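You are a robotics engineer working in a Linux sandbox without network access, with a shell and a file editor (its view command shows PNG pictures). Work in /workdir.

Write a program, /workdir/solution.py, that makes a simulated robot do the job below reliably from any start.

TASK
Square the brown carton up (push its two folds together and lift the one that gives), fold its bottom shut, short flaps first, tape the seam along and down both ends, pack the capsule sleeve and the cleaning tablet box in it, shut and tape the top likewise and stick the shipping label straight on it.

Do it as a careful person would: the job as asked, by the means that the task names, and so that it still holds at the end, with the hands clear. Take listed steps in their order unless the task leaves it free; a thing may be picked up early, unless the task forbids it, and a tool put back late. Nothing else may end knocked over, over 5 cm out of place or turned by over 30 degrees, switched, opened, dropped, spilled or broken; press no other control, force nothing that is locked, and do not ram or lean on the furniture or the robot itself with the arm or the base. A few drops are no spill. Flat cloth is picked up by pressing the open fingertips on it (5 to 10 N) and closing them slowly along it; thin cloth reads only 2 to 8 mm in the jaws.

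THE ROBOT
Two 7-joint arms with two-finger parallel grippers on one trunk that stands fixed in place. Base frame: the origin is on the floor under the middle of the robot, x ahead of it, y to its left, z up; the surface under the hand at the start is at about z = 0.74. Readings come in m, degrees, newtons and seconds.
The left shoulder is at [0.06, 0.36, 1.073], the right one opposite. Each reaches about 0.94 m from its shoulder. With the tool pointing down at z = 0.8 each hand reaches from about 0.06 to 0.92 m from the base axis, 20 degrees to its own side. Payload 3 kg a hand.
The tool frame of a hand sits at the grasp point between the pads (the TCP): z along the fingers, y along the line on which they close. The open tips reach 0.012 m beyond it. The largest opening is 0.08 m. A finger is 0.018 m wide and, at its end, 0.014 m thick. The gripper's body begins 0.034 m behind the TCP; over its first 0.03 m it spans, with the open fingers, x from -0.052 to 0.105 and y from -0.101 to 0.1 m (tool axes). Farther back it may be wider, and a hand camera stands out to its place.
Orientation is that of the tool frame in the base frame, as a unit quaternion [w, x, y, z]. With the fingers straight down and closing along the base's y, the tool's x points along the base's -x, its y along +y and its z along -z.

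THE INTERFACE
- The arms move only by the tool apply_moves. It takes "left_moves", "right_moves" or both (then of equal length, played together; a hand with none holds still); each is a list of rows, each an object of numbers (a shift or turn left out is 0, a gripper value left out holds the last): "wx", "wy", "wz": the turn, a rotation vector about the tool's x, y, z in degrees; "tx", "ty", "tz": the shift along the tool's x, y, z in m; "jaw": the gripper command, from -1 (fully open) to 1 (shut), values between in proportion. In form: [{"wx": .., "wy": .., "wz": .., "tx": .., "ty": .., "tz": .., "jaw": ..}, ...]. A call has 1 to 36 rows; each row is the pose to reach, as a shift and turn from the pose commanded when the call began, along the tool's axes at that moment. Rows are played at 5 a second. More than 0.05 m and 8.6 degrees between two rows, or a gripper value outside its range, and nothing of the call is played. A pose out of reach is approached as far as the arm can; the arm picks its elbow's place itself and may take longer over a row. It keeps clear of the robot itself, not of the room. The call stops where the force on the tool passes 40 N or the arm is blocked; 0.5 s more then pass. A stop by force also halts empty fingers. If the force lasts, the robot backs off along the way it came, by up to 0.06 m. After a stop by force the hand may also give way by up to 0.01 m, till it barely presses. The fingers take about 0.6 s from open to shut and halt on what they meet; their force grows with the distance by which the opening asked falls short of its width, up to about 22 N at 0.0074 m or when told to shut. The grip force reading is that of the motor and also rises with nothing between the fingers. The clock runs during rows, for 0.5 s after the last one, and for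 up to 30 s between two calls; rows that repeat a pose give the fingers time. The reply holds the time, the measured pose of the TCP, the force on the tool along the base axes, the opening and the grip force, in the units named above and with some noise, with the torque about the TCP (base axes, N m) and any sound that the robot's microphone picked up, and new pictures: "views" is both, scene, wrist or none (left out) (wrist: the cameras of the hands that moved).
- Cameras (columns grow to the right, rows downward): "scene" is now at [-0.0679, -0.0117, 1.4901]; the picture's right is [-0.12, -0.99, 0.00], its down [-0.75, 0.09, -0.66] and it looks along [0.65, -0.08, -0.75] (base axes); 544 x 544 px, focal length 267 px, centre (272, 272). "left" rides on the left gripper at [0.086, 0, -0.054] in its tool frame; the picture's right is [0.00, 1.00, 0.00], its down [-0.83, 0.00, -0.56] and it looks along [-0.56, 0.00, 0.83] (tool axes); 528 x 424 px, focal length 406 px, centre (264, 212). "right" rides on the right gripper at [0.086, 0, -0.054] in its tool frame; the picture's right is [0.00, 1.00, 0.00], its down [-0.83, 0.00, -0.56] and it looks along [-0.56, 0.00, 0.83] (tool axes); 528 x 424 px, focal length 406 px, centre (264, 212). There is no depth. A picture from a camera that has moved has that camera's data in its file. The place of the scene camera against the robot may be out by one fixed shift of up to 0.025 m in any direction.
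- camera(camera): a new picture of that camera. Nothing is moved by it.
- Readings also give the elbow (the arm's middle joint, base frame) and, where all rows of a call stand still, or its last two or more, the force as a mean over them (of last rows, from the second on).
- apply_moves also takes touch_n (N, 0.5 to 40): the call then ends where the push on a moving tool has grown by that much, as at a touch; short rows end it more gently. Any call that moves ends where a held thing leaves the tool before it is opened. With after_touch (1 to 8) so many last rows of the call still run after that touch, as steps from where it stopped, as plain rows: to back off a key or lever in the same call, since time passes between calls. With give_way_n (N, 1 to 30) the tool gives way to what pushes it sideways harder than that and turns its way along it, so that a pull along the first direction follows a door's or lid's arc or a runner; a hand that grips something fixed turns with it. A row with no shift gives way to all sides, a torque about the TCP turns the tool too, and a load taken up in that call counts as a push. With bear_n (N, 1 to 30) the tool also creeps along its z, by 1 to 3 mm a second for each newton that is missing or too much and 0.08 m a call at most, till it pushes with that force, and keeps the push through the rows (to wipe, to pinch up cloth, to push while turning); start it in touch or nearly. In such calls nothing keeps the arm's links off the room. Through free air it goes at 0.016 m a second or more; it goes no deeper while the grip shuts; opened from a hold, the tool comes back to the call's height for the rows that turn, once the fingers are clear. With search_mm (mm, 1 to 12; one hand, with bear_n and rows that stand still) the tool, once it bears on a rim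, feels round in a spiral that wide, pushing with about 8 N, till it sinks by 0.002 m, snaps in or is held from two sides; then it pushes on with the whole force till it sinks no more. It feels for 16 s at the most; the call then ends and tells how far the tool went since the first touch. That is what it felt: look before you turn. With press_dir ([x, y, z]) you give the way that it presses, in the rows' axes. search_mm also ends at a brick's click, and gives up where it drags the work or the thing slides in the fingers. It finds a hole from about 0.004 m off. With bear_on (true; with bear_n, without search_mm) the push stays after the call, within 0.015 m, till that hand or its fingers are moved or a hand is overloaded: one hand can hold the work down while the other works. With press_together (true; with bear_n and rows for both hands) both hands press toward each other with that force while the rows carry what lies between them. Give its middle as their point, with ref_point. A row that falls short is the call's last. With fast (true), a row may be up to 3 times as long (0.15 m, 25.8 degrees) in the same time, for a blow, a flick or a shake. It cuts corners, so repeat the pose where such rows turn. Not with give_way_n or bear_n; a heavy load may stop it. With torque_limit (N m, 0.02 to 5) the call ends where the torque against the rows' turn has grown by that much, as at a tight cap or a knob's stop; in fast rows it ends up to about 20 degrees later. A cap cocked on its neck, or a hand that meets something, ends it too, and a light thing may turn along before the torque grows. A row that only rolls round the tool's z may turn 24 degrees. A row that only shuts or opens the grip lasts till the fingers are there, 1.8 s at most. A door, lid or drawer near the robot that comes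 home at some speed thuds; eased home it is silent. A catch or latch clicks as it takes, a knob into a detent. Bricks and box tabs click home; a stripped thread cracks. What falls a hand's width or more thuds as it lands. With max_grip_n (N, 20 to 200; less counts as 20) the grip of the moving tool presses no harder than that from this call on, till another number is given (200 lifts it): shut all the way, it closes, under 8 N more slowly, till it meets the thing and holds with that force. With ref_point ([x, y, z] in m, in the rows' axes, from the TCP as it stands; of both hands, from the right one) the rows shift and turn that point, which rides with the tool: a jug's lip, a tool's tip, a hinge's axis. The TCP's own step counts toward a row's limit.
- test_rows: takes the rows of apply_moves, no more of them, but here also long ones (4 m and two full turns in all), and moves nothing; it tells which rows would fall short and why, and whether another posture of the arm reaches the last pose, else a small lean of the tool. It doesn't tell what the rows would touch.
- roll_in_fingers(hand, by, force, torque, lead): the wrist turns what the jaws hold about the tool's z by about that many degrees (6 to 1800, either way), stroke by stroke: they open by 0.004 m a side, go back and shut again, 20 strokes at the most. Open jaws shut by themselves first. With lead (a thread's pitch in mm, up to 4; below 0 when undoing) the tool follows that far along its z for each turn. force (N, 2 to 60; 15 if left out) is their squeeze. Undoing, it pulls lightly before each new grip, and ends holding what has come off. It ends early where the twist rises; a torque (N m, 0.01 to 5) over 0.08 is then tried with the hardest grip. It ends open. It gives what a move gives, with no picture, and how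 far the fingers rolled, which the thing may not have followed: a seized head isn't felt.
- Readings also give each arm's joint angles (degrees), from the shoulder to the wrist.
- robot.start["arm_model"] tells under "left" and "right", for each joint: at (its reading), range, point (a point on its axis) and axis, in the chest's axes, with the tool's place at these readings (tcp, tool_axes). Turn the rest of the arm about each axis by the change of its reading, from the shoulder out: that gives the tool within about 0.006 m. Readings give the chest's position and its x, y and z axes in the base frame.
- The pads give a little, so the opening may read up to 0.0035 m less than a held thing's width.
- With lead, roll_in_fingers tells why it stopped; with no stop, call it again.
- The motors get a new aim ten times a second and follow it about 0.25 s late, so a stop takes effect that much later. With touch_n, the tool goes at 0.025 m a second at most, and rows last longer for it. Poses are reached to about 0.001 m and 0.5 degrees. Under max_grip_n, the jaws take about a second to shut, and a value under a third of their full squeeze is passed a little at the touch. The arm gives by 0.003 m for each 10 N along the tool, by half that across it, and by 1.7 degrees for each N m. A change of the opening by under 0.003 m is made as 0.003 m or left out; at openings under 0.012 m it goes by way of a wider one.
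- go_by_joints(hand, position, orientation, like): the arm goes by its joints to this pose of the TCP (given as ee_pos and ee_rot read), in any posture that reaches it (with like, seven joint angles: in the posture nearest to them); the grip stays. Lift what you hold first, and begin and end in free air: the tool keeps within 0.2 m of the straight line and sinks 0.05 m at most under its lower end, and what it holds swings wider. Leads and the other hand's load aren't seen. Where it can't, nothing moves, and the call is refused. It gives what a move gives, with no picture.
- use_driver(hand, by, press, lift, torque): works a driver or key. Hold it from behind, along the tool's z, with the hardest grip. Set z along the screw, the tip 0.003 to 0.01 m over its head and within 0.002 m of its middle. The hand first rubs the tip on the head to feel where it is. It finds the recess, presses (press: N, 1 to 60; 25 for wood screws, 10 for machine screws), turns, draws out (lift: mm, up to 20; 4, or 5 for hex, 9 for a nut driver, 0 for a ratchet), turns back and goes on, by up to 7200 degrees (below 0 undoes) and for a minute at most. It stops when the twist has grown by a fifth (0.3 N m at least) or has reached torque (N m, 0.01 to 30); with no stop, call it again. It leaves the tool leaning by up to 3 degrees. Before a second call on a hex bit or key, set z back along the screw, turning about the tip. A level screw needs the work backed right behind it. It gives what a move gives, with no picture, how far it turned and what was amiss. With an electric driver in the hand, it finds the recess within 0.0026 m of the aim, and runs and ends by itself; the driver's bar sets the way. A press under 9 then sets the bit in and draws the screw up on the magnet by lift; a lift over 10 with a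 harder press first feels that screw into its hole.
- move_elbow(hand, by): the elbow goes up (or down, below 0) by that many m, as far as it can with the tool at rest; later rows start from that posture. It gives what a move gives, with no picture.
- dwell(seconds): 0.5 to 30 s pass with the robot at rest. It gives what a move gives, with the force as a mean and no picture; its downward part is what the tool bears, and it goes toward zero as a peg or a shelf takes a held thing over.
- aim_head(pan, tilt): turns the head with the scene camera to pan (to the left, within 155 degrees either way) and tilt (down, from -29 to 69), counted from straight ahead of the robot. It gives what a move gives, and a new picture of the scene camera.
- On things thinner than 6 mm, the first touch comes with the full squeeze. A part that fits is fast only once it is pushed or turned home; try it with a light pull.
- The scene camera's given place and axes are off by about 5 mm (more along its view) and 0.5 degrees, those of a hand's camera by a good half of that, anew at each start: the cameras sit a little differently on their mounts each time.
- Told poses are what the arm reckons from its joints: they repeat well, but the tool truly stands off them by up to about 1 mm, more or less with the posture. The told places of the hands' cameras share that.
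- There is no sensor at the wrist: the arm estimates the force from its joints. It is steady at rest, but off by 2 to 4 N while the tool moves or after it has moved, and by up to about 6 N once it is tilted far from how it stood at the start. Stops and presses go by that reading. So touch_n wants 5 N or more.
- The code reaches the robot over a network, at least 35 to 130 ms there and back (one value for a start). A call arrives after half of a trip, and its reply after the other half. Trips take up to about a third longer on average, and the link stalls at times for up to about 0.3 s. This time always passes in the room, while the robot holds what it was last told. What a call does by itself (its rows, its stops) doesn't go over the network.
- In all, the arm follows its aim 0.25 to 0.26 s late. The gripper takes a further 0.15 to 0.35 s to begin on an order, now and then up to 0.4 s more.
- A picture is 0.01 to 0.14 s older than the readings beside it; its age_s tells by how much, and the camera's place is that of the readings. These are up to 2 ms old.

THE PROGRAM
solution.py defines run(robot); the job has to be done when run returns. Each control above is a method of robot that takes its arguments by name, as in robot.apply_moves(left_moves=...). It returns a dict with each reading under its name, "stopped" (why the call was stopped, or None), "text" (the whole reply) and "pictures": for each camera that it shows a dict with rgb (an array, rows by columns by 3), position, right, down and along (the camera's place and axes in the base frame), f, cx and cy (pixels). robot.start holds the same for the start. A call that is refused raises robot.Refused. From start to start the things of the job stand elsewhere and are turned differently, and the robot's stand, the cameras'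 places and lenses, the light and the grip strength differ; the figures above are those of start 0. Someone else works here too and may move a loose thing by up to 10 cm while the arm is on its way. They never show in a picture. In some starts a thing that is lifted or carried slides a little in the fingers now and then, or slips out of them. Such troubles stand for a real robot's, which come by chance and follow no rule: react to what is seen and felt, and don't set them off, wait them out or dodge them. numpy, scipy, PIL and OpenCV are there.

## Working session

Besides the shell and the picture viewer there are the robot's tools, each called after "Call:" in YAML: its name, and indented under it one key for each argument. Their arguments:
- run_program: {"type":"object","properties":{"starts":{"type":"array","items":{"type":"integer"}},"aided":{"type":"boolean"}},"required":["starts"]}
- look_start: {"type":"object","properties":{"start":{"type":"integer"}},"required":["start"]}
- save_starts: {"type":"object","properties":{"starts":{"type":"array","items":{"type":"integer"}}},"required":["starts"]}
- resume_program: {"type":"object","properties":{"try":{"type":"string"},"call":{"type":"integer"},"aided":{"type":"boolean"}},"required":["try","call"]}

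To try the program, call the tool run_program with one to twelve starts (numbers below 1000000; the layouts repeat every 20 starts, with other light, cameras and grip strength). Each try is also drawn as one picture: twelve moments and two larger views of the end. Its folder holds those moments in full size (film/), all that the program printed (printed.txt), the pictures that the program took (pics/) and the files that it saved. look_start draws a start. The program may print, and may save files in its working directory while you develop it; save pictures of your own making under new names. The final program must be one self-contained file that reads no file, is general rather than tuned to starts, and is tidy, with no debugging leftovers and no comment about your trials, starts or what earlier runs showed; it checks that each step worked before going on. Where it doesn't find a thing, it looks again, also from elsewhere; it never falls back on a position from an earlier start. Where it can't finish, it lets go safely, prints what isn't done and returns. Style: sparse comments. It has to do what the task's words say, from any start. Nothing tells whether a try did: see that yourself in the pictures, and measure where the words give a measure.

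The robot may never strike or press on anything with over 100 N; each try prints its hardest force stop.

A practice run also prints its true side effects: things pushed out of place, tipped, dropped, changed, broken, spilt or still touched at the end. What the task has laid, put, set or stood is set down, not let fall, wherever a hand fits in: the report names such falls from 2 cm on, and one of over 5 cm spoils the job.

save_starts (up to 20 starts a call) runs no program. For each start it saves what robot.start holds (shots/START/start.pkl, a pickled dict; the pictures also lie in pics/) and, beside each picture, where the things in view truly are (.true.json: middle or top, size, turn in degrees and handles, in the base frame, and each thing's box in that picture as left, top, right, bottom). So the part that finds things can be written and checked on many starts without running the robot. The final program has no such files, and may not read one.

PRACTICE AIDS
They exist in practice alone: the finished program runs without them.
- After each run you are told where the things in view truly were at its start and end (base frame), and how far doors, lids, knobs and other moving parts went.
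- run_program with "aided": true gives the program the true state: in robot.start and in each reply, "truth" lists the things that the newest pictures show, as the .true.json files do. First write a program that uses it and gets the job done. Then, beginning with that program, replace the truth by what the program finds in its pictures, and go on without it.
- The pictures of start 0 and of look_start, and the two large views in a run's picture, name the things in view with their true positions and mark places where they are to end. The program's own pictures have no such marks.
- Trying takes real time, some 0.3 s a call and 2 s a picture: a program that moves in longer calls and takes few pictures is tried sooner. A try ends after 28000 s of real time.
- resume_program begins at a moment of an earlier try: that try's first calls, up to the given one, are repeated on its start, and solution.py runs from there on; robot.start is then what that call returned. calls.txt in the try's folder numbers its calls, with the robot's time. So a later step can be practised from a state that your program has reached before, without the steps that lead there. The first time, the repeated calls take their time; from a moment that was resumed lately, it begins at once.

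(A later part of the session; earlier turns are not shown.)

```bash
cd /workdir && cat src/f_job.py | sed -n 330,645p; cat src/g_run.py
```

```text
            self.bot.enter({h: way_back}, like=like)
        self.set_down(h, place, *way_back)

    def find_fallen_gun(self):
        """Looks at it from all sides: where it was last, and then all over the table."""
        spots = [self.places[GUN], (0.55, -0.35), (0.5, 0.15), (0.62, -0.1), (0.5, -0.55)]
        for _ in range(7):
            target, views = V(*spots.pop(0)[:2], GUN_Z), []
            for yaw in (0, 70, -70, 180):
                pose = side_view(target, yaw)
                h = L if pose[0][1] > MIDDLE else R
                if self.bot.arms[h].posture([levelled(pose), pose])[1] > 4 and self.passes(partial(self.alone, h, [pose], 0.08)):
                    views.append(View(self.picture(h), self.lenses[h]))
            lie, match = fit_fallen_gun(views, self.shapes[CARTON], self.places[CARTON], self.edge) if len(views) > 1 else (None, 0.0)
            self.note("fallen", lie, match, views)
            if match > 0.3:
                spots.insert(0, fallen(V(0.06, 0, GUN_Z), lie))
                if match > 0.5 and np.linalg.norm((spots[0] - target)[:2]) < 0.12:
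                    self.places[GUN] = spots[0]
                    return lie
            spots.append(target)
        raise Failed("the tape gun wasn't found")

    def slide_gun(self, h, poses):
        """Two fingertips bear on the gun's head and push it over the table."""
        bot = self.bot
        self.alone(h, poses, 0.07)
        bot.creep(h, shifted(poses[1], 0.014 * Z), touch_n=7)
        if not bot.last["stopped"]:
            bot.creep(h, poses[1], step=0.0007, touch_n=7)
        bot.play({h: path(bot.aim[h], [raised(pose, bot.aim[h][0][2]) for pose in poses[4::4] + poses[-1:]], 0.006, 2)}, bear_n=12)
        bot.sync(h)
        self.places[GUN] = bot.aim[h][0]
        bot.move(h, shifted(bot.aim[h], 0.06 * Z))

    def tip_gun(self, lie, room):
        def rating(choice):
            h, (cost, poses) = choice
            return min(10, self.bot.arms[h].posture(poses)[1]) - 1000 * (cost + lack(room, hand_points(poses, 0.08))) - (h == L)

        bot, (h, (_, poses)) = self.bot, max(itertools.product(HANDS, tippings(lie, room)), key=rating)
        _, grip, *tilted, away = poses
        self.alone(h, poses, 0.08)
        bot.lower(h, grip)
        bot.jaws(h, 0.048)
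        try:
            bot.creep(h, *tilted)
        finally:
            bot.jaws(h, 0.08)
        bot.creep(h, away, step=0.008)

    def right_gun(self, rise, carry, lay):
        bot = self.bot
        self.alone(R, [shifted(rise[0], 0.06 * Z), *rise, *carry, *lay], 0.056)
        bot.lower(R, rise[0])
        try:
            bot.jaws(R, 0.0, max_grip_n=20)
            for poses, step in ((rise[:1], 0.01), (rise, 0.015), (carry, 0.02), (lay, 0.01)):
                if bot.gap(R) > 0.015:
                    bot.creep(R, *poses, step=step)
                    self.note("righting", bot.gap(R), bot.force(R))
        finally:
            bot.jaws(R, 0.045, max_grip_n=200)
            self.places[GUN] = bot.aim[R][0] + 0.1 * X
        bot.move(R, shifted(bot.aim[R], 0.06 * Z))

    def way_home(self, lie, place, room):
        """The one move that takes the gun to its place, if there is one."""
        slides = slidings(lie, place, room, self.bot.arms) if on_its_plate(lie) else ()
        lifts = rightings(lie, place, room, self.edge, self.bot.arms[R])
        return next(itertools.chain((partial(self.slide_gun, *way) for way in slides), (partial(self.right_gun, *way) for way in lifts)), None)

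    def way_out(self, lie, place, room):
        """A slide after which there is a way home, or else the most promising one."""
        slides, tried = [], collections.Counter()
        for station in stations(lie, place, room, self.edge)[:200]:
            for way in itertools.islice(slidings(lie, station[:3], room, self.bot.arms), int(tried[station[2]] < 3)):
                tried[station[2]] += 1
                slides.append(partial(self.slide_gun, *way))
                if self.way_home(station, place, room):
                    return slides[-1]
        if not slides:
            raise Failed("the tape gun is out of reach")
        return slides[0]

    def fetch_gun(self, place):
        """Brings a gun that has slipped out back to its place."""
        self.passes(partial(self.locate, CARTON, self.shapes[CARTON].copy))
        room = self.room(LABEL, *SIZE, extra=[solid(self.shapes[CARTON], self.places[CARTON])])
        for _ in range(7):
            lie = self.find_fallen_gun()
            if abs(wrap(lie[5], 180)) > 60:
                self.tip_gun(lie, room)
            elif on_its_plate(lie) and np.all(abs(wrap(place - lie[:3])) < (0.018, 0.018, 8)):
                self.places[GUN] = lie[:3]
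                return
            else:
                (self.way_home(lie, place, room) or self.way_out(lie, place, room))()
        raise Failed("the tape gun isn't back in its place")

    def see_gun(self):
        place = self.places[GUN]
        if not self.passes(partial(self.locate, GUN)):
            self.lost[GUN] = place
            raise Failed("the tape gun doesn't lie as it did")

    def recover(self):
        """Finds what has slipped out. A gun that has done its work and can't be fetched doesn't hold up the rest."""
        for name, place in list(self.lost.items()):
            if name != GUN:
                self.locate(name)
            elif self.failed_fetches < 2 or UPRIGHT not in self.strips:
                self.failed_fetches += 1
                self.fetch_gun(place)
                self.failed_fetches = 0
            else:
                self.left_undone[GUN] = "put the tape gun back"
            del self.lost[name]

    def tape(self, z):
        """The left hand holds the flaps down; the gun rolls up the left end, along the seam and down the right end."""
        bot, place, end, slid = self.bot, self.places[CARTON], HALF[1], 0.0

        def holding(along, *ups):
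            return [on(place, hold_pose(z, along, up)) for up in ups]

        def roll(points):
            bot.heard = ""
            bot.play({R: [on(place, gun_pose(z, *point, slid=slid)) for point in points]})
            self.note("roll", bot.force(R), bot.heard)
            self.check_held(R)
            return bot.heard

        if self.fresh_strip:
            return
        self.see_gun()
        self.home([R])
        bot.enter({L: holding(-0.053, 0.13, 0)}, like=WRIST_CLEAR)
        self.confirm(CARTON, L)
        bot.move(L, *holding(-0.053, 0.055), gap=0.08)
        bot.creep(L, *holding(-0.053, 0.02))
        bot.creep(L, *holding(-0.053, -0.004), gap=0.06)
        self.note("hold", bot.last["left_joint angles"], bot.force(L), bot.last["right_finger_force"])
        self.take_gun(-self.gun_shift * (z == UPRIGHT))
        detour = [on(place, pose) for pose in gun_detour(z)]
        self.gun_retreat = detour[-2::-1]
        bot.move(R, *detour)
        self.note("gun", bot.last["right_joint angles"], bot.last["right_finger_force"])
        press = np.interp(bot.last["right_finger_force"], (24, 40), (0.005, 0.002)) + 0.003 * self.strips.count(z)
        for deep in press + V(0, 0.003, 0.006, 0.009):
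            rise = [(end - deep - 0.6 * press * ramp(up, -0.045, 0) + 0.005 * ramp(up, 0, 0.015), up) for up in steps(-0.045, 0.027, 0.0036)]
            if "rip" in roll([(end + out - deep, -0.045) for out in steps(0.03, 0, 0.003)] + rise[:7]) and "rip" in roll(rise[7:]):
                break
            bot.move(R, shifted(bot.aim[R], 0.04 * Y), detour[-1], step=0.01)
        else:
            raise Failed("the tape didn't take")
        roll([(end - s - deep, 0.027) for s in (0.005, 0.01)] + [(end - 0.01 - deep, 0.025)])
        rest = bot.force(R)[2]
        for up in steps(0.025, 0, 0.0015):
            bot.play({R: [on(place, gun_pose(z, end - 0.01 - deep, up))]})
            if bot.force(R)[2] > rest + 7:
                slid = up - 0.012
                break
        self.note("slid", slid, bot.force(R)[2] - rest)
        if "rip" not in roll([(end - s, 0.0095) for s in steps(0.01 + deep, 0.05, 0.003)]):
            raise Failed("the tape didn't take")
        bot.creep(L, *holding(-0.053, 0.02), step=0.005)
        bot.move(L, on(place, shifted(hold_pose(z, -0.05, 0.04), -0.11 * X)))
        self.gun_retreat = [on(place, gun_pose(z, -end - 0.13, 0.05, -110))]
        roll([(end - s, 0.0095, np.interp(s, (0.05, 0.19), (-85, -130))) for s in steps(0.05, 0.2, 0.006)])
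        bot.move(L, *holding(0.04, 0.04, 0.008))
        bot.creep(L, *holding(0.04, -0.005))
        self.note("hold2", bot.force(L))
        roll([(-end - out, 0.0095, -130) for out in steps(-0.007, 0.024, 0.004)]
             + [(-end - 0.024, 0.0095 - 0.0145 * k, -130 - 30 * k) for k in steps(0, 1, 0.15)]
             + [(-end - out, -0.005, -160) for out in steps(0.024, 0.004 - press / 2, 0.003)])
        roll([(-end - 0.004 + press / 2, up, -160) for up in steps(-0.005, -0.042, 0.004)])
        if "snap" not in roll([(-end - out, -0.042, np.interp(out, (0.02, 0.06), (-160, -141))) for out in steps(0.004, 0.13, 0.008)]):
            raise Failed("the tape wasn't cut")
        self.strips.append(z)
        self.fresh_strip = True
        bot.move_all({R: self.gun_retreat, L: holding(0.04, 0.1)})
        self.gun_retreat = []
        self.put_back(R)

    def pack(self, name, others):
        bot, place = self.bot, self.places[CARTON]
        if self.seen.holds(name, place):
            return
        room = self.room(GUN, LABEL, *others, extra=[solid(OPEN_CARTON, place)])
        way = self.take_goods(name, packings(name, self.locate(name), room, place))
        h, (*over, inside) = way.hand, way.onward
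        bot.move(h, *over)
        self.check_held(h)
        bot.lower(h, inside, 0.015)
        bot.jaws(h, self.held.pop(h).least_gap + 0.0097)
        self.places[name] = place
        bot.move(h, shifted(bot.aim[h], 0.03 * Z), raised(bot.aim[h], 1.0), step=0.025)

    def take_label(self):
        bot, label, place = self.bot, self.locate(LABEL), self.places[CARTON]
        room = self.room(GUN, extra=[solid(box_shape(UPRIGHT), place)])
        h, swing, pitch = self.peeling = choose_peeling(label, place, room, bot.arms, self.blocked)
        self.note("peel", *self.peeling)
        _, before, *bent, peeled, lifted = poses = peel_poses(h, swing, label, pitch)
        self.blocked.add(self.peeling)
        self.home([OTHER[h]], ASIDE if h == R else HOME)
        bot.enter({h: poses}, {h: 0.045})
        self.blocked.clear()
        self.confirm(LABEL, h)
        bot.move(h, before)
        bot.move(h, bent[0], step=0.01)
        bot.play({h: bent + bent[-1:] * 5}, {h: [*np.linspace(0.045, 0.014, len(bent))] + [0.0] * 5})
        self.held[h] = Load(LABEL, -1, label, (lifted, bent[-1]))
        bot.creep(h, peeled)
        bot.move(h, lifted, step=0.012)

    def stick_label(self):
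        if not self.held:
            self.take_label()
        bot, place, (h, swing, _) = self.bot, self.places[CARTON], self.peeling
        *laying, free, away = poses = lay_poses(h, swing, place)
        other = OTHER[h]

        def dab(along, *ups):
            return [on(place, dab_pose(other, along, up)) for up in ups]

        bot.enter({h: poses})
        bot.enter({other: dab(0.11, 0.12) + dab(0.035, 0) + dab(-0.05, 0)}, {other: 0.03})
        bot.creep(h, *laying)
        bot.move(other, *dab(0.02, 0.02))
        bot.creep(other, *dab(0.02, -0.004))
        del self.held[h]
        bot.jaws(h, 0.012)
        bot.creep(h, free, step=0.002)
        bot.move(h, away)
        self.home([h])
        for along in (0.02, 0.047, 0.0, -0.02, -0.047):
            bot.creep(other, *dab(along, 0.006, -0.004, -0.004, 0.006))
        bot.move(other, raised(bot.aim[other], 1.0))

    def see_label(self):
        place = self.places[CARTON]
        goal = V(*placed(LABEL_ACROSS * X, place)[:2], place[2] + 90)
        off = self.locate(LABEL, partial(label_shape, UPRIGHT + HALF[2]), near=goal) - goal
        if np.linalg.norm(off[:2]) > 0.03 or abs(wrap(off[2], 180)) > 8:
            raise Failed("the label isn't straight on the carton")

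    def withdraw(self, keep=None):
        """Lifts the hands off the work, puts back what they hold, and takes them home."""
        bot, retreat, self.gun_retreat = self.bot, self.gun_retreat, []
        calmly = partial(contextlib.suppress, Failed, self.robot.Refused)
        bot.sync(*HANDS)
        for h in list(self.held):
            self.passes(partial(self.check_held, h))
        for pose in retreat and [shifted(bot.aim[R], 0.02 * Z), *retreat[nearest(retreat, bot.aim[R]):]]:
            with calmly():
                bot.move(R, pose, step=0.02)
        for h in sorted(HANDS, key=lambda h: -bot.aim[h][0][2]):
            back = shifted(bot.aim[h], 0.02 * Z - 0.015 * bot.aim[h][1][:, 2])
            if back[0][2] < 1.03:
                with calmly():
                    bot.move(h, back, levelled(back), step=0.02)
        for h in sorted(HANDS, key=lambda h: h not in self.held):
            with calmly():
                if h in self.held and self.held[h].name != keep:
                    bot.enter({h: self.held[h].way_back}, like=self.held[h].like)
                    self.set_down(h, self.held[h].place, *self.held[h].way_back)
            with calmly():
                self.home([h])
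            if h in self.held:
                self.passes(partial(self.check_held, h))

    def steps(self):
        flaps, bottom, top = partial(partial, self.see_flaps), UPSIDE_DOWN, UPRIGHT
        return [Step("look the table over", self.survey),
                Step("make room", self.make_room),
                Step("square the carton up", self.square, self.see_tube),
                Step("stand it bottom up", partial(self.flip, FLIPS[0]), flaps(bottom, 0, 0)),
                Step("fold the bottom's short flaps", partial(self.fold_short_flaps, bottom), flaps(bottom, 85, 0)),
                Step("fold the bottom's long flaps", partial(self.fold_long_flaps, bottom), flaps(bottom, 85, 50)),
                Step("tape the bottom", partial(self.tape, bottom), partial(self.see_tape, bottom), flaps(bottom, 85, 50)),
                Step("lay the carton on its side", partial(self.flip, FLIPS[1]), partial(self.see_tube, HALF[2])),
                Step("stand it upright", partial(self.flip, FLIPS[2]), flaps(top, 0, 0)),
                Step("spread the top's long flaps", self.spread_flaps, flaps(top, 0, -64)),
                Step("pack the capsule sleeve", partial(self.pack, SLEEVE, [TABLETS]), flaps(top, 0, -64, [SLEEVE])),
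                Step("pack the tablet box", partial(self.pack, TABLETS, []), flaps(top, 0, -64, SIZE)),
                Step("fold the top's short flaps", partial(self.fold_short_flaps, top), flaps(top, 85, -64)),
                Step("fold the top's long flaps", partial(self.fold_long_flaps, top), flaps(top, 85, 50)),
                Step("tape the top", partial(self.tape, top), partial(self.see_tape, top), flaps(top, 85, 50)),
                Step("stick the label on", self.stick_label, self.see_label)]

    def carry_out(self, before, step):
        """Does a step. After a trouble it looks whether the step before still stands, else whether this one came off."""
        for attempt in range(8):
            try:
                self.recover()
                if attempt and not self.passes(step.ready or before.check):
                    step.check()
                    return True
                step.do()
                step.check()
                return True
            except (Failed, self.robot.Refused) as trouble:
                print(f"Trouble in the step '{step.what}': {trouble}")
                self.note("trouble")
                self.withdraw(keep=LABEL)
        return False

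    def passes(self, check):
        with contextlib.suppress(Failed):
            check()
            return True
        return False


def run(robot):
    job = Job(robot)
    plan, done = job.steps(), 0
    try:
        while done < len(plan) and job.carry_out(plan[max(0, done - 1)], plan[done]):
            done += 1
    finally:
        job.withdraw()
        undone = [*job.left_undone.values(), *(step.what for step in plan[done:])]
        print("Not done: " + "; ".join(undone) if undone else "The job is done.")
```

```bash
cd /workdir && cat src/a_base.py src/b_motion.py src/d_poses.py
```

```text
"""Squares up a carton, tapes its bottom, packs it, tapes its top and labels it."""
import collections
import contextlib
import itertools
from functools import partial

import cv2
import numpy as np
from scipy import ndimage
from scipy.spatial.transform import Rotation, Slerp

X, Y, Z = np.eye(3)
L, R = "left", "right"
HANDS = (L, R)
SIDE, OTHER = {L: 1, R: -1}, {L: R, R: L}
TABLE, MIDDLE = 0.74, -0.08

# A place is (x, y, yaw). The carton's x runs across its seam, its y along it.
HALF = np.array([0.0735, 0.1035, 0.0528])
FLAP = 0.071
UPSIDE_DOWN, LYING, UPRIGHT = TABLE + 0.121, TABLE + 0.0735, TABLE + 0.053
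SLEEVE, TABLETS, GUN, LABEL, CARTON = "capsule sleeve", "tablet box", "tape gun", "label", "carton"
SIZE = {SLEEVE: (0.15, 0.04, 0.04), TABLETS: (0.11, 0.045, 0.035)}
GUN_Z = TABLE + 0.029
LABEL_HALF, LABEL_Z, LABEL_ACROSS = (0.057, 0.038), TABLE + 0.075, 0.028


class Failed(Exception):
    pass


class FellShort(Failed):
    pass


def V(*a):
    return np.array(a, float)


def unit(v):
    return np.asarray(v, float) / np.linalg.norm(v)


def rot(axis, degrees):
    x, y, z = axis
    k, a = np.array([[0, -z, y], [z, 0, -x], [-y, x, 0]]), np.radians(degrees)
    return np.eye(3) + np.sin(a) * k + (1 - np.cos(a)) * k @ k


def frame(z, x):
    z = unit(z)
    x = unit(x - z * (x @ z))
    return np.column_stack([x, np.cross(z, x), z])


def down(yaw=0.0):
    return rot(Z, yaw) @ np.diag([-1.0, 1.0, -1.0])


def turn_between(a, b):
    return np.degrees(np.arccos(np.clip((np.trace(a.T @ b) - 1) / 2, -1, 1)))


def wrap(angle, period=360):
    return (angle + period / 2) % period - period / 2


def ramp(x, a, b):
    return float(np.clip((x - a) / (b - a), 0, 1))


def steps(a, b, size):
    return np.linspace(a, b, int(np.ceil(abs(b - a) / size)) + 1)[1:]


def part_way(a, b, k):
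    return np.asarray(a) + (np.asarray(b) - a) * k


def axes(place, z=0.0):
    return V(place[0], place[1], z), rot(Z, place[2])


def placed(points, place):
    origin, K = axes(place)
    return origin + points @ K.T


def shifted(pose, by):
    return pose[0] + by, pose[1]


def block(*ranges):
    return np.array(list(itertools.product(*ranges)), float)


class Arm:
    """Kinematics, to choose postures that keep the elbow up and the joints off their limits."""

    def __init__(self, model, chest):
        self.q0 = np.radians(model["at"])
        self.low, self.high = np.radians(model["range"]).T
        self.low[3] = max(self.low[3], np.radians(35))
        self.points = np.array(model["point"]) + chest
        self.axes = np.array([unit(a) for a in model["axis"]])
        self.tcp = np.array(model["tcp"]) + chest
        self.tool = Rotation.from_matrix(np.array(model["tool_axes"]).T).as_matrix()

    def forward(self, q):
        r, t, points, spins = np.eye(3), np.zeros(3), [], []
        for point, axis, angle in zip(self.points, self.axes, np.degrees(q - self.q0)):
            points.append(r @ point + t)
            spins.append(r @ axis)
            m = rot(spins[-1], angle)
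            r, t = m @ r, m @ (t - points[-1]) + points[-1]
        p = r @ self.tcp + t
        return p, r @ self.tool, np.vstack([np.cross(spins, p - points).T, 0.3 * np.transpose(spins)])

    def solve(self, pose, q, rounds):
        for _ in range(rounds):
            at, tool, jac = self.forward(q)
            miss = np.r_[pose[0] - at, 0.3 * Rotation.from_matrix(pose[1] @ tool.T).as_rotvec()]
            if np.linalg.norm(miss) < 3e-4:
                break
            dq = jac.T @ np.linalg.solve(jac @ jac.T + 1e-4 * np.eye(6), miss)
            q = np.clip(q + dq * min(1, 0.4 / abs(dq).max()), self.low, self.high)
        return q, np.linalg.norm(miss)

    def follow(self, poses, q):
        """The least distance from a joint limit along the poses, in degrees, and the last posture."""
        least = 180.0
        for pose in poses[:1] + path(poses[0], poses[1:], 0.07, 16):
            q, miss = self.solve(pose, q, 12)
            least = min(least, np.degrees(np.minimum(q - self.low, self.high - q)).min() - 1000 * miss)
            if least < -10:
                break
        return least, q

    def posture(self, poses):
        """A natural posture at poses[0] from which the arm can follow them all, and its margin."""
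        found = []
        for twist, roll in itertools.product((0, 70, -70), (-150, -45, 60)):
            q = np.radians([20, 10, 0, 130, twist, 60, roll])
            for _ in range(3):
                q[2] = 0
                q, miss = self.solve(poses[0], q, 15)
            if all(abs(q - other).max() > 0.3 for other in found):
                found.append(q)
        margins = [self.follow(poses, q)[0] for q in found]
        costs = [abs(q[2]) + abs(q[0]) / 2 + max(0, abs(q[4]) - 1.8) + max(0, -q[5]) / 2 - min(m, 20) / 50 + 3 * (m < 0)
                 for q, m in zip(found, margins)]
        return found[np.argmin(costs)], margins[np.argmin(costs)]

    def leading_to(self, poses, like, joint):
        """The posture at poses[0] from which the arm gets to the last pose with one joint as in `like`."""
        q = np.radians(like)
        for _ in range(10):
            q[joint] = np.radians(like[joint])
            q = self.solve(poses[-1], q, 15)[0]
        return self.follow(poses[::-1], q)[::-1]


def between(a, b, shares):
    turns = Slerp([0, 1], Rotation.from_matrix([a[1], b[1]]))(shares).as_matrix()
    return [(a[0] + (b[0] - a[0]) * k, r) for k, r in zip(shares, turns)]


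def path(start, poses, step, turn=8.0):
    out = []
    for a, b in zip([start, *poses], poses):
        n = int(max(np.linalg.norm(b[0] - a[0]) / step, turn_between(a[1], b[1]) / turn) + 0.99)
        out += between(a, b, np.linspace(0, 1, n + 1)[1:]) if n else []
    return out or list(poses[-1:])


def nearest(poses, pose):
    return np.argmin([np.linalg.norm(p - pose[0]) + 0.003 * turn_between(r, pose[1]) for p, r in poses])


def levelled(pose):
    """The pose at a height for travelling: over the things, with the wrist under the lamp."""
    return V(*pose[0][:2], np.clip(pose[0][2], 1.03, 1.06)), pose[1]


class Bot:
    def __init__(self, robot):
        self.robot, self.last, self.heard = robot, robot.start, ""
        self.arms = {h: Arm(robot.start["arm_model"][h], np.array(robot.start["chest position"])) for h in HANDS}
        self.aim = {h: self.pose(h) for h in HANDS}

    def pose(self, h):
        w, x, y, z = self.last[h + "_ee_rot"]
        return V(*self.last[h + "_ee_pos"]), Rotation.from_quat([x, y, z, w]).as_matrix()

    def force(self, h):
        return V(*self.last[h + "_contact_force"])

    def joints(self, h):
        return np.radians(self.last[h + "_joint angles"])

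    def gap(self, h):
        return self.last[h + "_finger_gap"]

    def sync(self, *hands):
        self.aim.update({h: self.pose(h) for h in hands})

    def take(self, reply, touching=False):
        self.last = reply
        self.heard += " ".join(line for line in reply["text"].split("\n") if "heard" in line)
        if reply["stopped"]:
            self.sync(*HANDS)
            if not touching:
                raise Failed(f"the arm was stopped: {reply['stopped']}")

    def rows(self, h, poses, gaps):
        at, tool = self.aim[h]
        rows = []
        for (p, r), gap in zip(poses, gaps):
            move = (*tool.T @ (p - at), *np.degrees(Rotation.from_matrix(tool.T @ r).as_rotvec()))
            rows.append(dict(zip(("tx", "ty", "tz", "wx", "wy", "wz"), map(float, move))))
            if gap is not None:
                rows[-1]["jaw"] = float(np.clip(1 - gap / 0.04, -1, 1))
        return rows

    def play(self, paths, gaps=None, **options):
        """Plays one pose a row for each hand in paths; gaps holds an opening, or one for each row."""
        count = max(map(len, paths.values()))
        paths = {h: poses + poses[-1:] * (count - len(poses)) for h, poses in paths.items()}
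        gaps = {h: np.broadcast_to((gaps or {}).get(h), count) for h in paths}
        for i in range(0, count, 36):
            moves = {h + "_moves": self.rows(h, poses[i:i + 36], gaps[h][i:]) for h, poses in paths.items()}
            self.aim.update({h: poses[i:i + 36][-1] for h, poses in paths.items()})
            self.take(self.robot.apply_moves(**moves, **options), "touch_n" in options)
            if self.last["stopped"]:
                return
            for h in paths:
                (p, r), (aim, tool) = self.pose(h), self.aim[h]
                if np.linalg.norm(p - aim) > 0.015 or turn_between(r, tool) > 6:
                    self.sync(*HANDS)
                    raise FellShort(f"the {h} arm fell short")

    def creep(self, h, *poses, step=0.004, gap=None, **options):
        self.play({h: path(self.aim[h], poses, step)}, {h: gap}, **options)

    def lower(self, h, pose, slack=0.004):
        self.creep(h, pose, step=0.005, touch_n=10)
        if np.linalg.norm(self.aim[h][0] - pose[0]) > slack:
            raise Failed(f"the {h} hand met something")

    def move_all(self, routes, gaps=None, step=0.045):
        paths = {}
        for h, poses in routes.items():
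            *early, before, end = [self.aim[h]] + path(self.aim[h], poses, step)
            paths[h] = (early + [before])[1:] + between(before, end, (0.6, 0.9, 1.0))
        self.play(paths, gaps)

    def move(self, h, *poses, step=0.045, gap=None):
        self.move_all({h: poses}, {h: gap}, step)

    def jaws(self, h, gap, **options):
        self.play({h: [self.aim[h]] * 6}, {h: gap}, **options)

    def dwell(self, seconds):
        self.take(self.robot.dwell(seconds=seconds))

    def turn_joints(self, h, pose, posture):
        x, y, z, w = Rotation.from_matrix(pose[1]).as_quat().tolist()
        try:
            reply = self.robot.go_by_joints(hand=h, position=pose[0].tolist(), orientation=[w, x, y, z], like=np.degrees(posture).tolist())
        except self.robot.Refused:
            way = [self.arms[h].forward(part_way(self.joints(h), posture, k)) for k in steps(0, 0.9, 0.1)]
            return self.move(h, *map(levelled, way), pose)
        self.aim[h] = pose
        self.take(reply)

    def drawn_in(self, h, pose, posture):
        """The pose moved toward the arm's own shoulder as far as this posture allows, and the posture there."""
        x, y, _ = pose[0]
        for share in (1, 0.6, 0.3, 0):
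            near = shifted(pose, share * V(min(0, 0.5 - x), SIDE[h] * max(0, 0.2 - SIDE[h] * (y - MIDDLE)), 0))
            slack, q = self.arms[h].follow([pose, near], posture)
            if slack > 5:
                break
        return near, q

    def enter(self, routes, gaps=None, like=None):
        """Takes each hand over the things to the first of its poses, in a posture that suits them all."""
        ways = {}
        for h in sorted(routes, key=lambda h: abs(self.aim[h][0][1] - MIDDLE)):
            arm, poses = self.arms[h], [levelled(routes[h][0]), *routes[h]]
            best, margin = arm.posture(poses) if like is None else arm.leading_to(poses, *like)
            aside, posture = self.drawn_in(h, poses[0], best)
            way = [levelled(self.aim[h])] + [aside] * (len(routes) > 1)
            on_the_way, q = arm.follow([self.aim[h], *way, poses[0]], self.joints(h))
            if on_the_way < 2 or abs(q - best).max() > (0.1 if like else 0.35) or arm.follow(poses, q)[0] < min(15, margin - 2):
                with contextlib.suppress(FellShort):
                    self.move(h, way[0])
                    if way[0][0][0] > 0.52:
                        self.move(h, self.drawn_in(h, way[0], self.joints(h))[0])
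                self.turn_joints(h, aside, posture)
                way = []
            elif len(routes) > 1:
                self.move(h, *way)
                way = []
            ways[h] = way + poses[:2]
        self.move_all(ways, gaps)


# Poses are (position, rotation) of a hand, in the axes of the thing that they work on.
LOOKOUT = {L: (V(0.35, 0.27, 1.25), rot(Z, -12) @ rot(Y, 12) @ down()),
           R: (V(0.35, -0.39, 1.25), rot(Z, 12) @ rot(Y, 12) @ down())}
HOME = {L: (V(0.38, 0.36, 1.06), down()), R: (V(0.38, -0.46, 1.06), down())}
ASIDE = {L: (V(0.42, 0.54, 1.06), down()), R: (V(0.42, -0.6, 1.06), down())}
GUN_GRIP, GUN_ROLLER = V(0.056, 0, 0), V(0.235, -0.033, 0)
GUN_TAIL, GUN_HUB, GUN_NOSE, HANGING_Z = V(-0.035, 0, GUN_Z), V(0.128, 0.024, GUN_Z), V(0.247, 0, GUN_Z), 1.085
GUN_TOOL = rot(Y, -17.5) @ down()
WRIST_CLEAR = (70, 25, -15, 125, 25, 0, -10), 6
ELBOW_OUT = (-90, -60, 115, 158, 120, 48, -88), 1


def on(place, pose):
    origin, K = axes(place)
    return origin + K @ pose[0], K @ pose[1]


def raised(pose, z):
    return V(*pose[0][:2], max(z, pose[0][2])), pose[1]


def touch(at, r, toward, gap=0.0, finger=0):
    """The pose in which the fingertips' leading corner, edge or face, seen along `toward`, lies at `at`."""
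    corners = np.array([r @ V(x, side * (gap / 2 + y), 0.012) for x in (-0.009, 0.009) for y in (0, 0.014)
                        for side in (-1, 1) if side * finger >= 0])
    depth = corners @ toward
    weight = np.exp((depth - depth.max()) / 0.0007)
    lead = weight @ corners / weight.sum()
    return at - lead - toward * (depth.max() - lead @ toward), r


def view_pose(h, target, distance, lean=20):
    along = unit(V(np.tan(np.radians(lean)), -0.15 * SIDE[h], -1))
    r = frame(along, Y) @ CAMERA_AXES
    return target - distance * along - r @ CAMERA_AT, r


def side_view(target, yaw):
    return target - down(yaw) @ (0.42 * CAMERA_AXES[2] + CAMERA_AT), down(yaw)


def rolled(pose, angle):
    """The hand turned about its camera's line of sight."""
    r = pose[1] @ rot(unit(CAMERA_AXES[2]), angle)
    return pose[0] + (pose[1] - r) @ CAMERA_AT, r


def square_pose(h, a, push=0.0, press=0.003):
    """The end walls have risen by a degrees. The left hand backs one fold, the right one hooks the other."""
    fold, s = V(0, 0.17 - 0.06 * ramp(a, 30, 75), TABLE), np.radians(a)
    if h == L:
        tilt, away = 7 + 23 * ramp(a, 30, 70), ramp(a, 105, 130)
        r = rot(X, -tilt) @ down(-90)
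        out = max(0, 0.012 - 0.08 / np.tan(np.radians(min(a, 105)))) + 0.1 * away
        up = 0.001 + 0.018 * np.sin(np.radians(tilt)) + 0.003 * ramp(a, 15, 30) + 0.12 * away
        return fold + V(0, out, up) - r @ V(-0.009, 0, 0.012), r
    tilt = 10 - 5 * ramp(a, 55, 85) - 5 * ramp(a, 100, 120)
    r = rot(X, tilt) @ down()
    along = -0.2 - 0.14 * np.cos(s) + push + (0.002 - push) * ramp(a, 5, 30)
    up = 0.0036 + 0.14 * np.sin(s) + (0.0035 - 0.046 * np.sin(np.radians(tilt)) - press) * ramp(a, 70, 95)
    return fold + V(0, along, up) - r @ V(0, -0.023, 0.012), r


# Quarter turns of the carton: its middle's height before and after, where it is clamped, the hands' first pitch and their slant.
FLIPS = ((LYING, UPSIDE_DOWN, V(-0.015, 0, 0.02), -30, 28), (UPSIDE_DOWN, LYING, V(-0.03, 0, 0), -35, 28),
         (LYING, UPRIGHT, V(-0.03, 0, 0.02), -50, 28))


def flip_pose(h, flip, k, lift=0.0, out=-0.002):
    before, after, grip, pitch, slant = flip
    s, a = SIDE[h], 90 * k * (before != after)
    height = TABLE + (before - TABLE) * np.cos(np.radians(a)) + (after - TABLE) * np.sin(np.radians(a)) + lift
    r = rot(Y, pitch + a) @ rot(X, s * slant) @ frame(-s * Y, Z) @ rot(X, -10 if h == L else 14)
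    return touch(rot(Y, a) @ grip + V(0, s * (HALF[1] + out), height), r, -s * Y)


def flap_pose(hinge, inward, angle, r, reach, off, gap, finger=0):
    a = np.radians(angle)
    normal = np.sin(a) * Z - np.cos(a) * inward
    return touch(hinge + reach * (np.cos(a) * Z + np.sin(a) * inward) + (0.00175 + off) * normal, r, -normal, gap, finger)


def short_pose(z, h, a, off=0.0):
    s = SIDE[h]
    r = rot(X, -s * np.interp(a, (0, 90, 135), (35, 25, 20))) @ down()
    return flap_pose(V(-0.008, s * 0.102, z + 0.0465), -s * Y, a, r, 0.038, off, 0.08, -s)


def long_pose(z, h, a, off=0.0):
    s, lean = -SIDE[h], np.interp(a, (-65, -25, 10), (0, 15, 30))
    r, hinge = rot(Y, s * lean) @ down(90 + 90 * s), V(s * 0.072, 0, z + 0.051)
    if a < -lean:
        return hinge + FLAP * rot(Y, -s * a) @ Z + r @ V(0.0105 + off, 0, 0.001), r
    return flap_pose(hinge, -s * X, a, r, np.interp(a, (40, 70), (0.058, 0.042)), off, 0.06)


def spread_pose(z, h, a, off=0.0):
    s = -SIDE[h]
    r = rot(Y, s * np.interp(a, (30, 90), (30, 18))) @ down(90 + 90 * s)
    off += 0.013 * np.tan(np.radians(max(0, 30 - a)))
    return flap_pose(V(s * 0.072, 0, z + 0.051), s * X, a, r, np.interp(a, (30, 70), (0.058, 0.05)), off, 0.06)


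def hold_pose(z, along, up):
    return touch(V(0, along, z + HALF[2] + up), rot(Z, -45) @ rot(Y, -28) @ down(), -Z, 0.06)


def gun_grasp():
    return GUN_GRIP + GUN_Z * Z, GUN_TOOL


def gun_pose(z, along, up, pitch=-85, slid=0.0):
    """The roller's axis lies over the seam at y = along, `up` above the carton's top."""
    x = rot(X, -pitch) @ -Y
    gun = np.column_stack([x, np.cross(X, x), X])
    return V(0, along, z + HALF[2] + up) + gun @ (GUN_GRIP - GUN_ROLLER - slid * X), gun @ GUN_TOOL


def gun_detour(z):
    """From the right, behind the hand that holds the flaps, to the left end wall."""
    ways = [(V(x, y, 1.065), rot(Y, a) @ GUN_TOOL) for x, y, a in ((0.12, -0.28, 45), (0.11, 0.07, 45), (0.06, 0.16, 62))]
    return ways + [gun_pose(z, 0.15, 0), gun_pose(z, 0.138, -0.045)]


def tail_pose(pitch, turn, lean=0.0):
    """The gun stands on its nose, which is the origin, and pivots in the fingers that hold its tail."""
    return rot(Y, pitch) @ (GUN_TAIL - GUN_NOSE) + (TABLE + 0.029 * np.cos(np.radians(pitch))) * Z, rot(Y, lean) @ down(turn)


def hub_pose(turn, lean, up):
    return touch(V(0, 0, TABLE + 0.056 + up), down(turn) @ rot(Y, lean), -Z, 0.07)


def end_view(h, z):
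    r = rot(X, -20 * SIDE[h]) @ down(-90 * SIDE[h])
    return V(0, SIDE[h] * HALF[1], z + 0.02) - r @ (0.2 * CAMERA_AXES[2] + CAMERA_AT), r


def grasp_pose(name, lean=28, roll=0):
    """Near the thing's rear end and leaning back from the rest of it, or more upright and nearer its middle."""
    length, _, height = SIZE[name]
    at = V((0.016 - length / 2) * lean / 28, 0, TABLE + height / 2) + rot(X, roll) @ Z * (height / 2 - 0.004)
    return at, rot(X, roll) @ rot(Y, -lean) @ down(180)


def pack_pose(side, end, z):
    return V(side * 0.023, -end * 0.035, z), rot(Y, -side * 6) @ down(-90 * end)


def pinch_pose(h, swing, at, pitch=45):
    """Fingers one above the other, pitched down along x and swung to their arm's side, with their tips at `at`."""
    r = frame(rot(Y, pitch) @ X, -SIDE[h] * Y) @ rot(Y, swing)
    return at - 0.012 * r[:, 2], r


def peel_poses(h, swing, label, pitch):
    """Up to the label's free end, bending it up as the fingers close, and off the feeder."""
    bent = [pinch_pose(h, swing, V(-0.019, 0, LABEL_Z + 0.005 * k) - (0.02 + 1e-4 * swing) * rot(Y, k * pitch) @ X, pitch)
            for k in np.linspace(0, 1, 8)]
    before = [shifted(bent[0], up * Z - 0.04 * rot(Y, pitch) @ X) for up in (0.04, 0)]
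    return [on(label, pose) for pose in before + bent + [shifted(bent[-1], V(-0.03, 0, up)) for up in (0.06, 0.16)]]


def lay_poses(h, swing, carton):
    """The label's loose end touches down, the rest is drawn out flat, and the fingers slide off it."""
    far_end = (LABEL_ACROSS, -SIDE[h] * LABEL_HALF[0], -90 * SIDE[h])
    tips = ((0.06, 0.15), (0.058, 0.085), (0.063, 0.075), (0.078, 0.055), (0.088, 0.035), (0.09, 0.02), (0.12, 0.02), (0.14, 0.12))
    return [on(carton, on(far_end, pinch_pose(h, swing, V(-back, 0, UPRIGHT + HALF[2] + up)))) for back, up in tips]


def dab_pose(h, along, up):
    s = SIDE[h]
    return touch(V(LABEL_ACROSS, s * along, UPRIGHT + HALF[2] + up), rot(X, -22 * s) @ down(-90 * s), -Z, 0.03)
```

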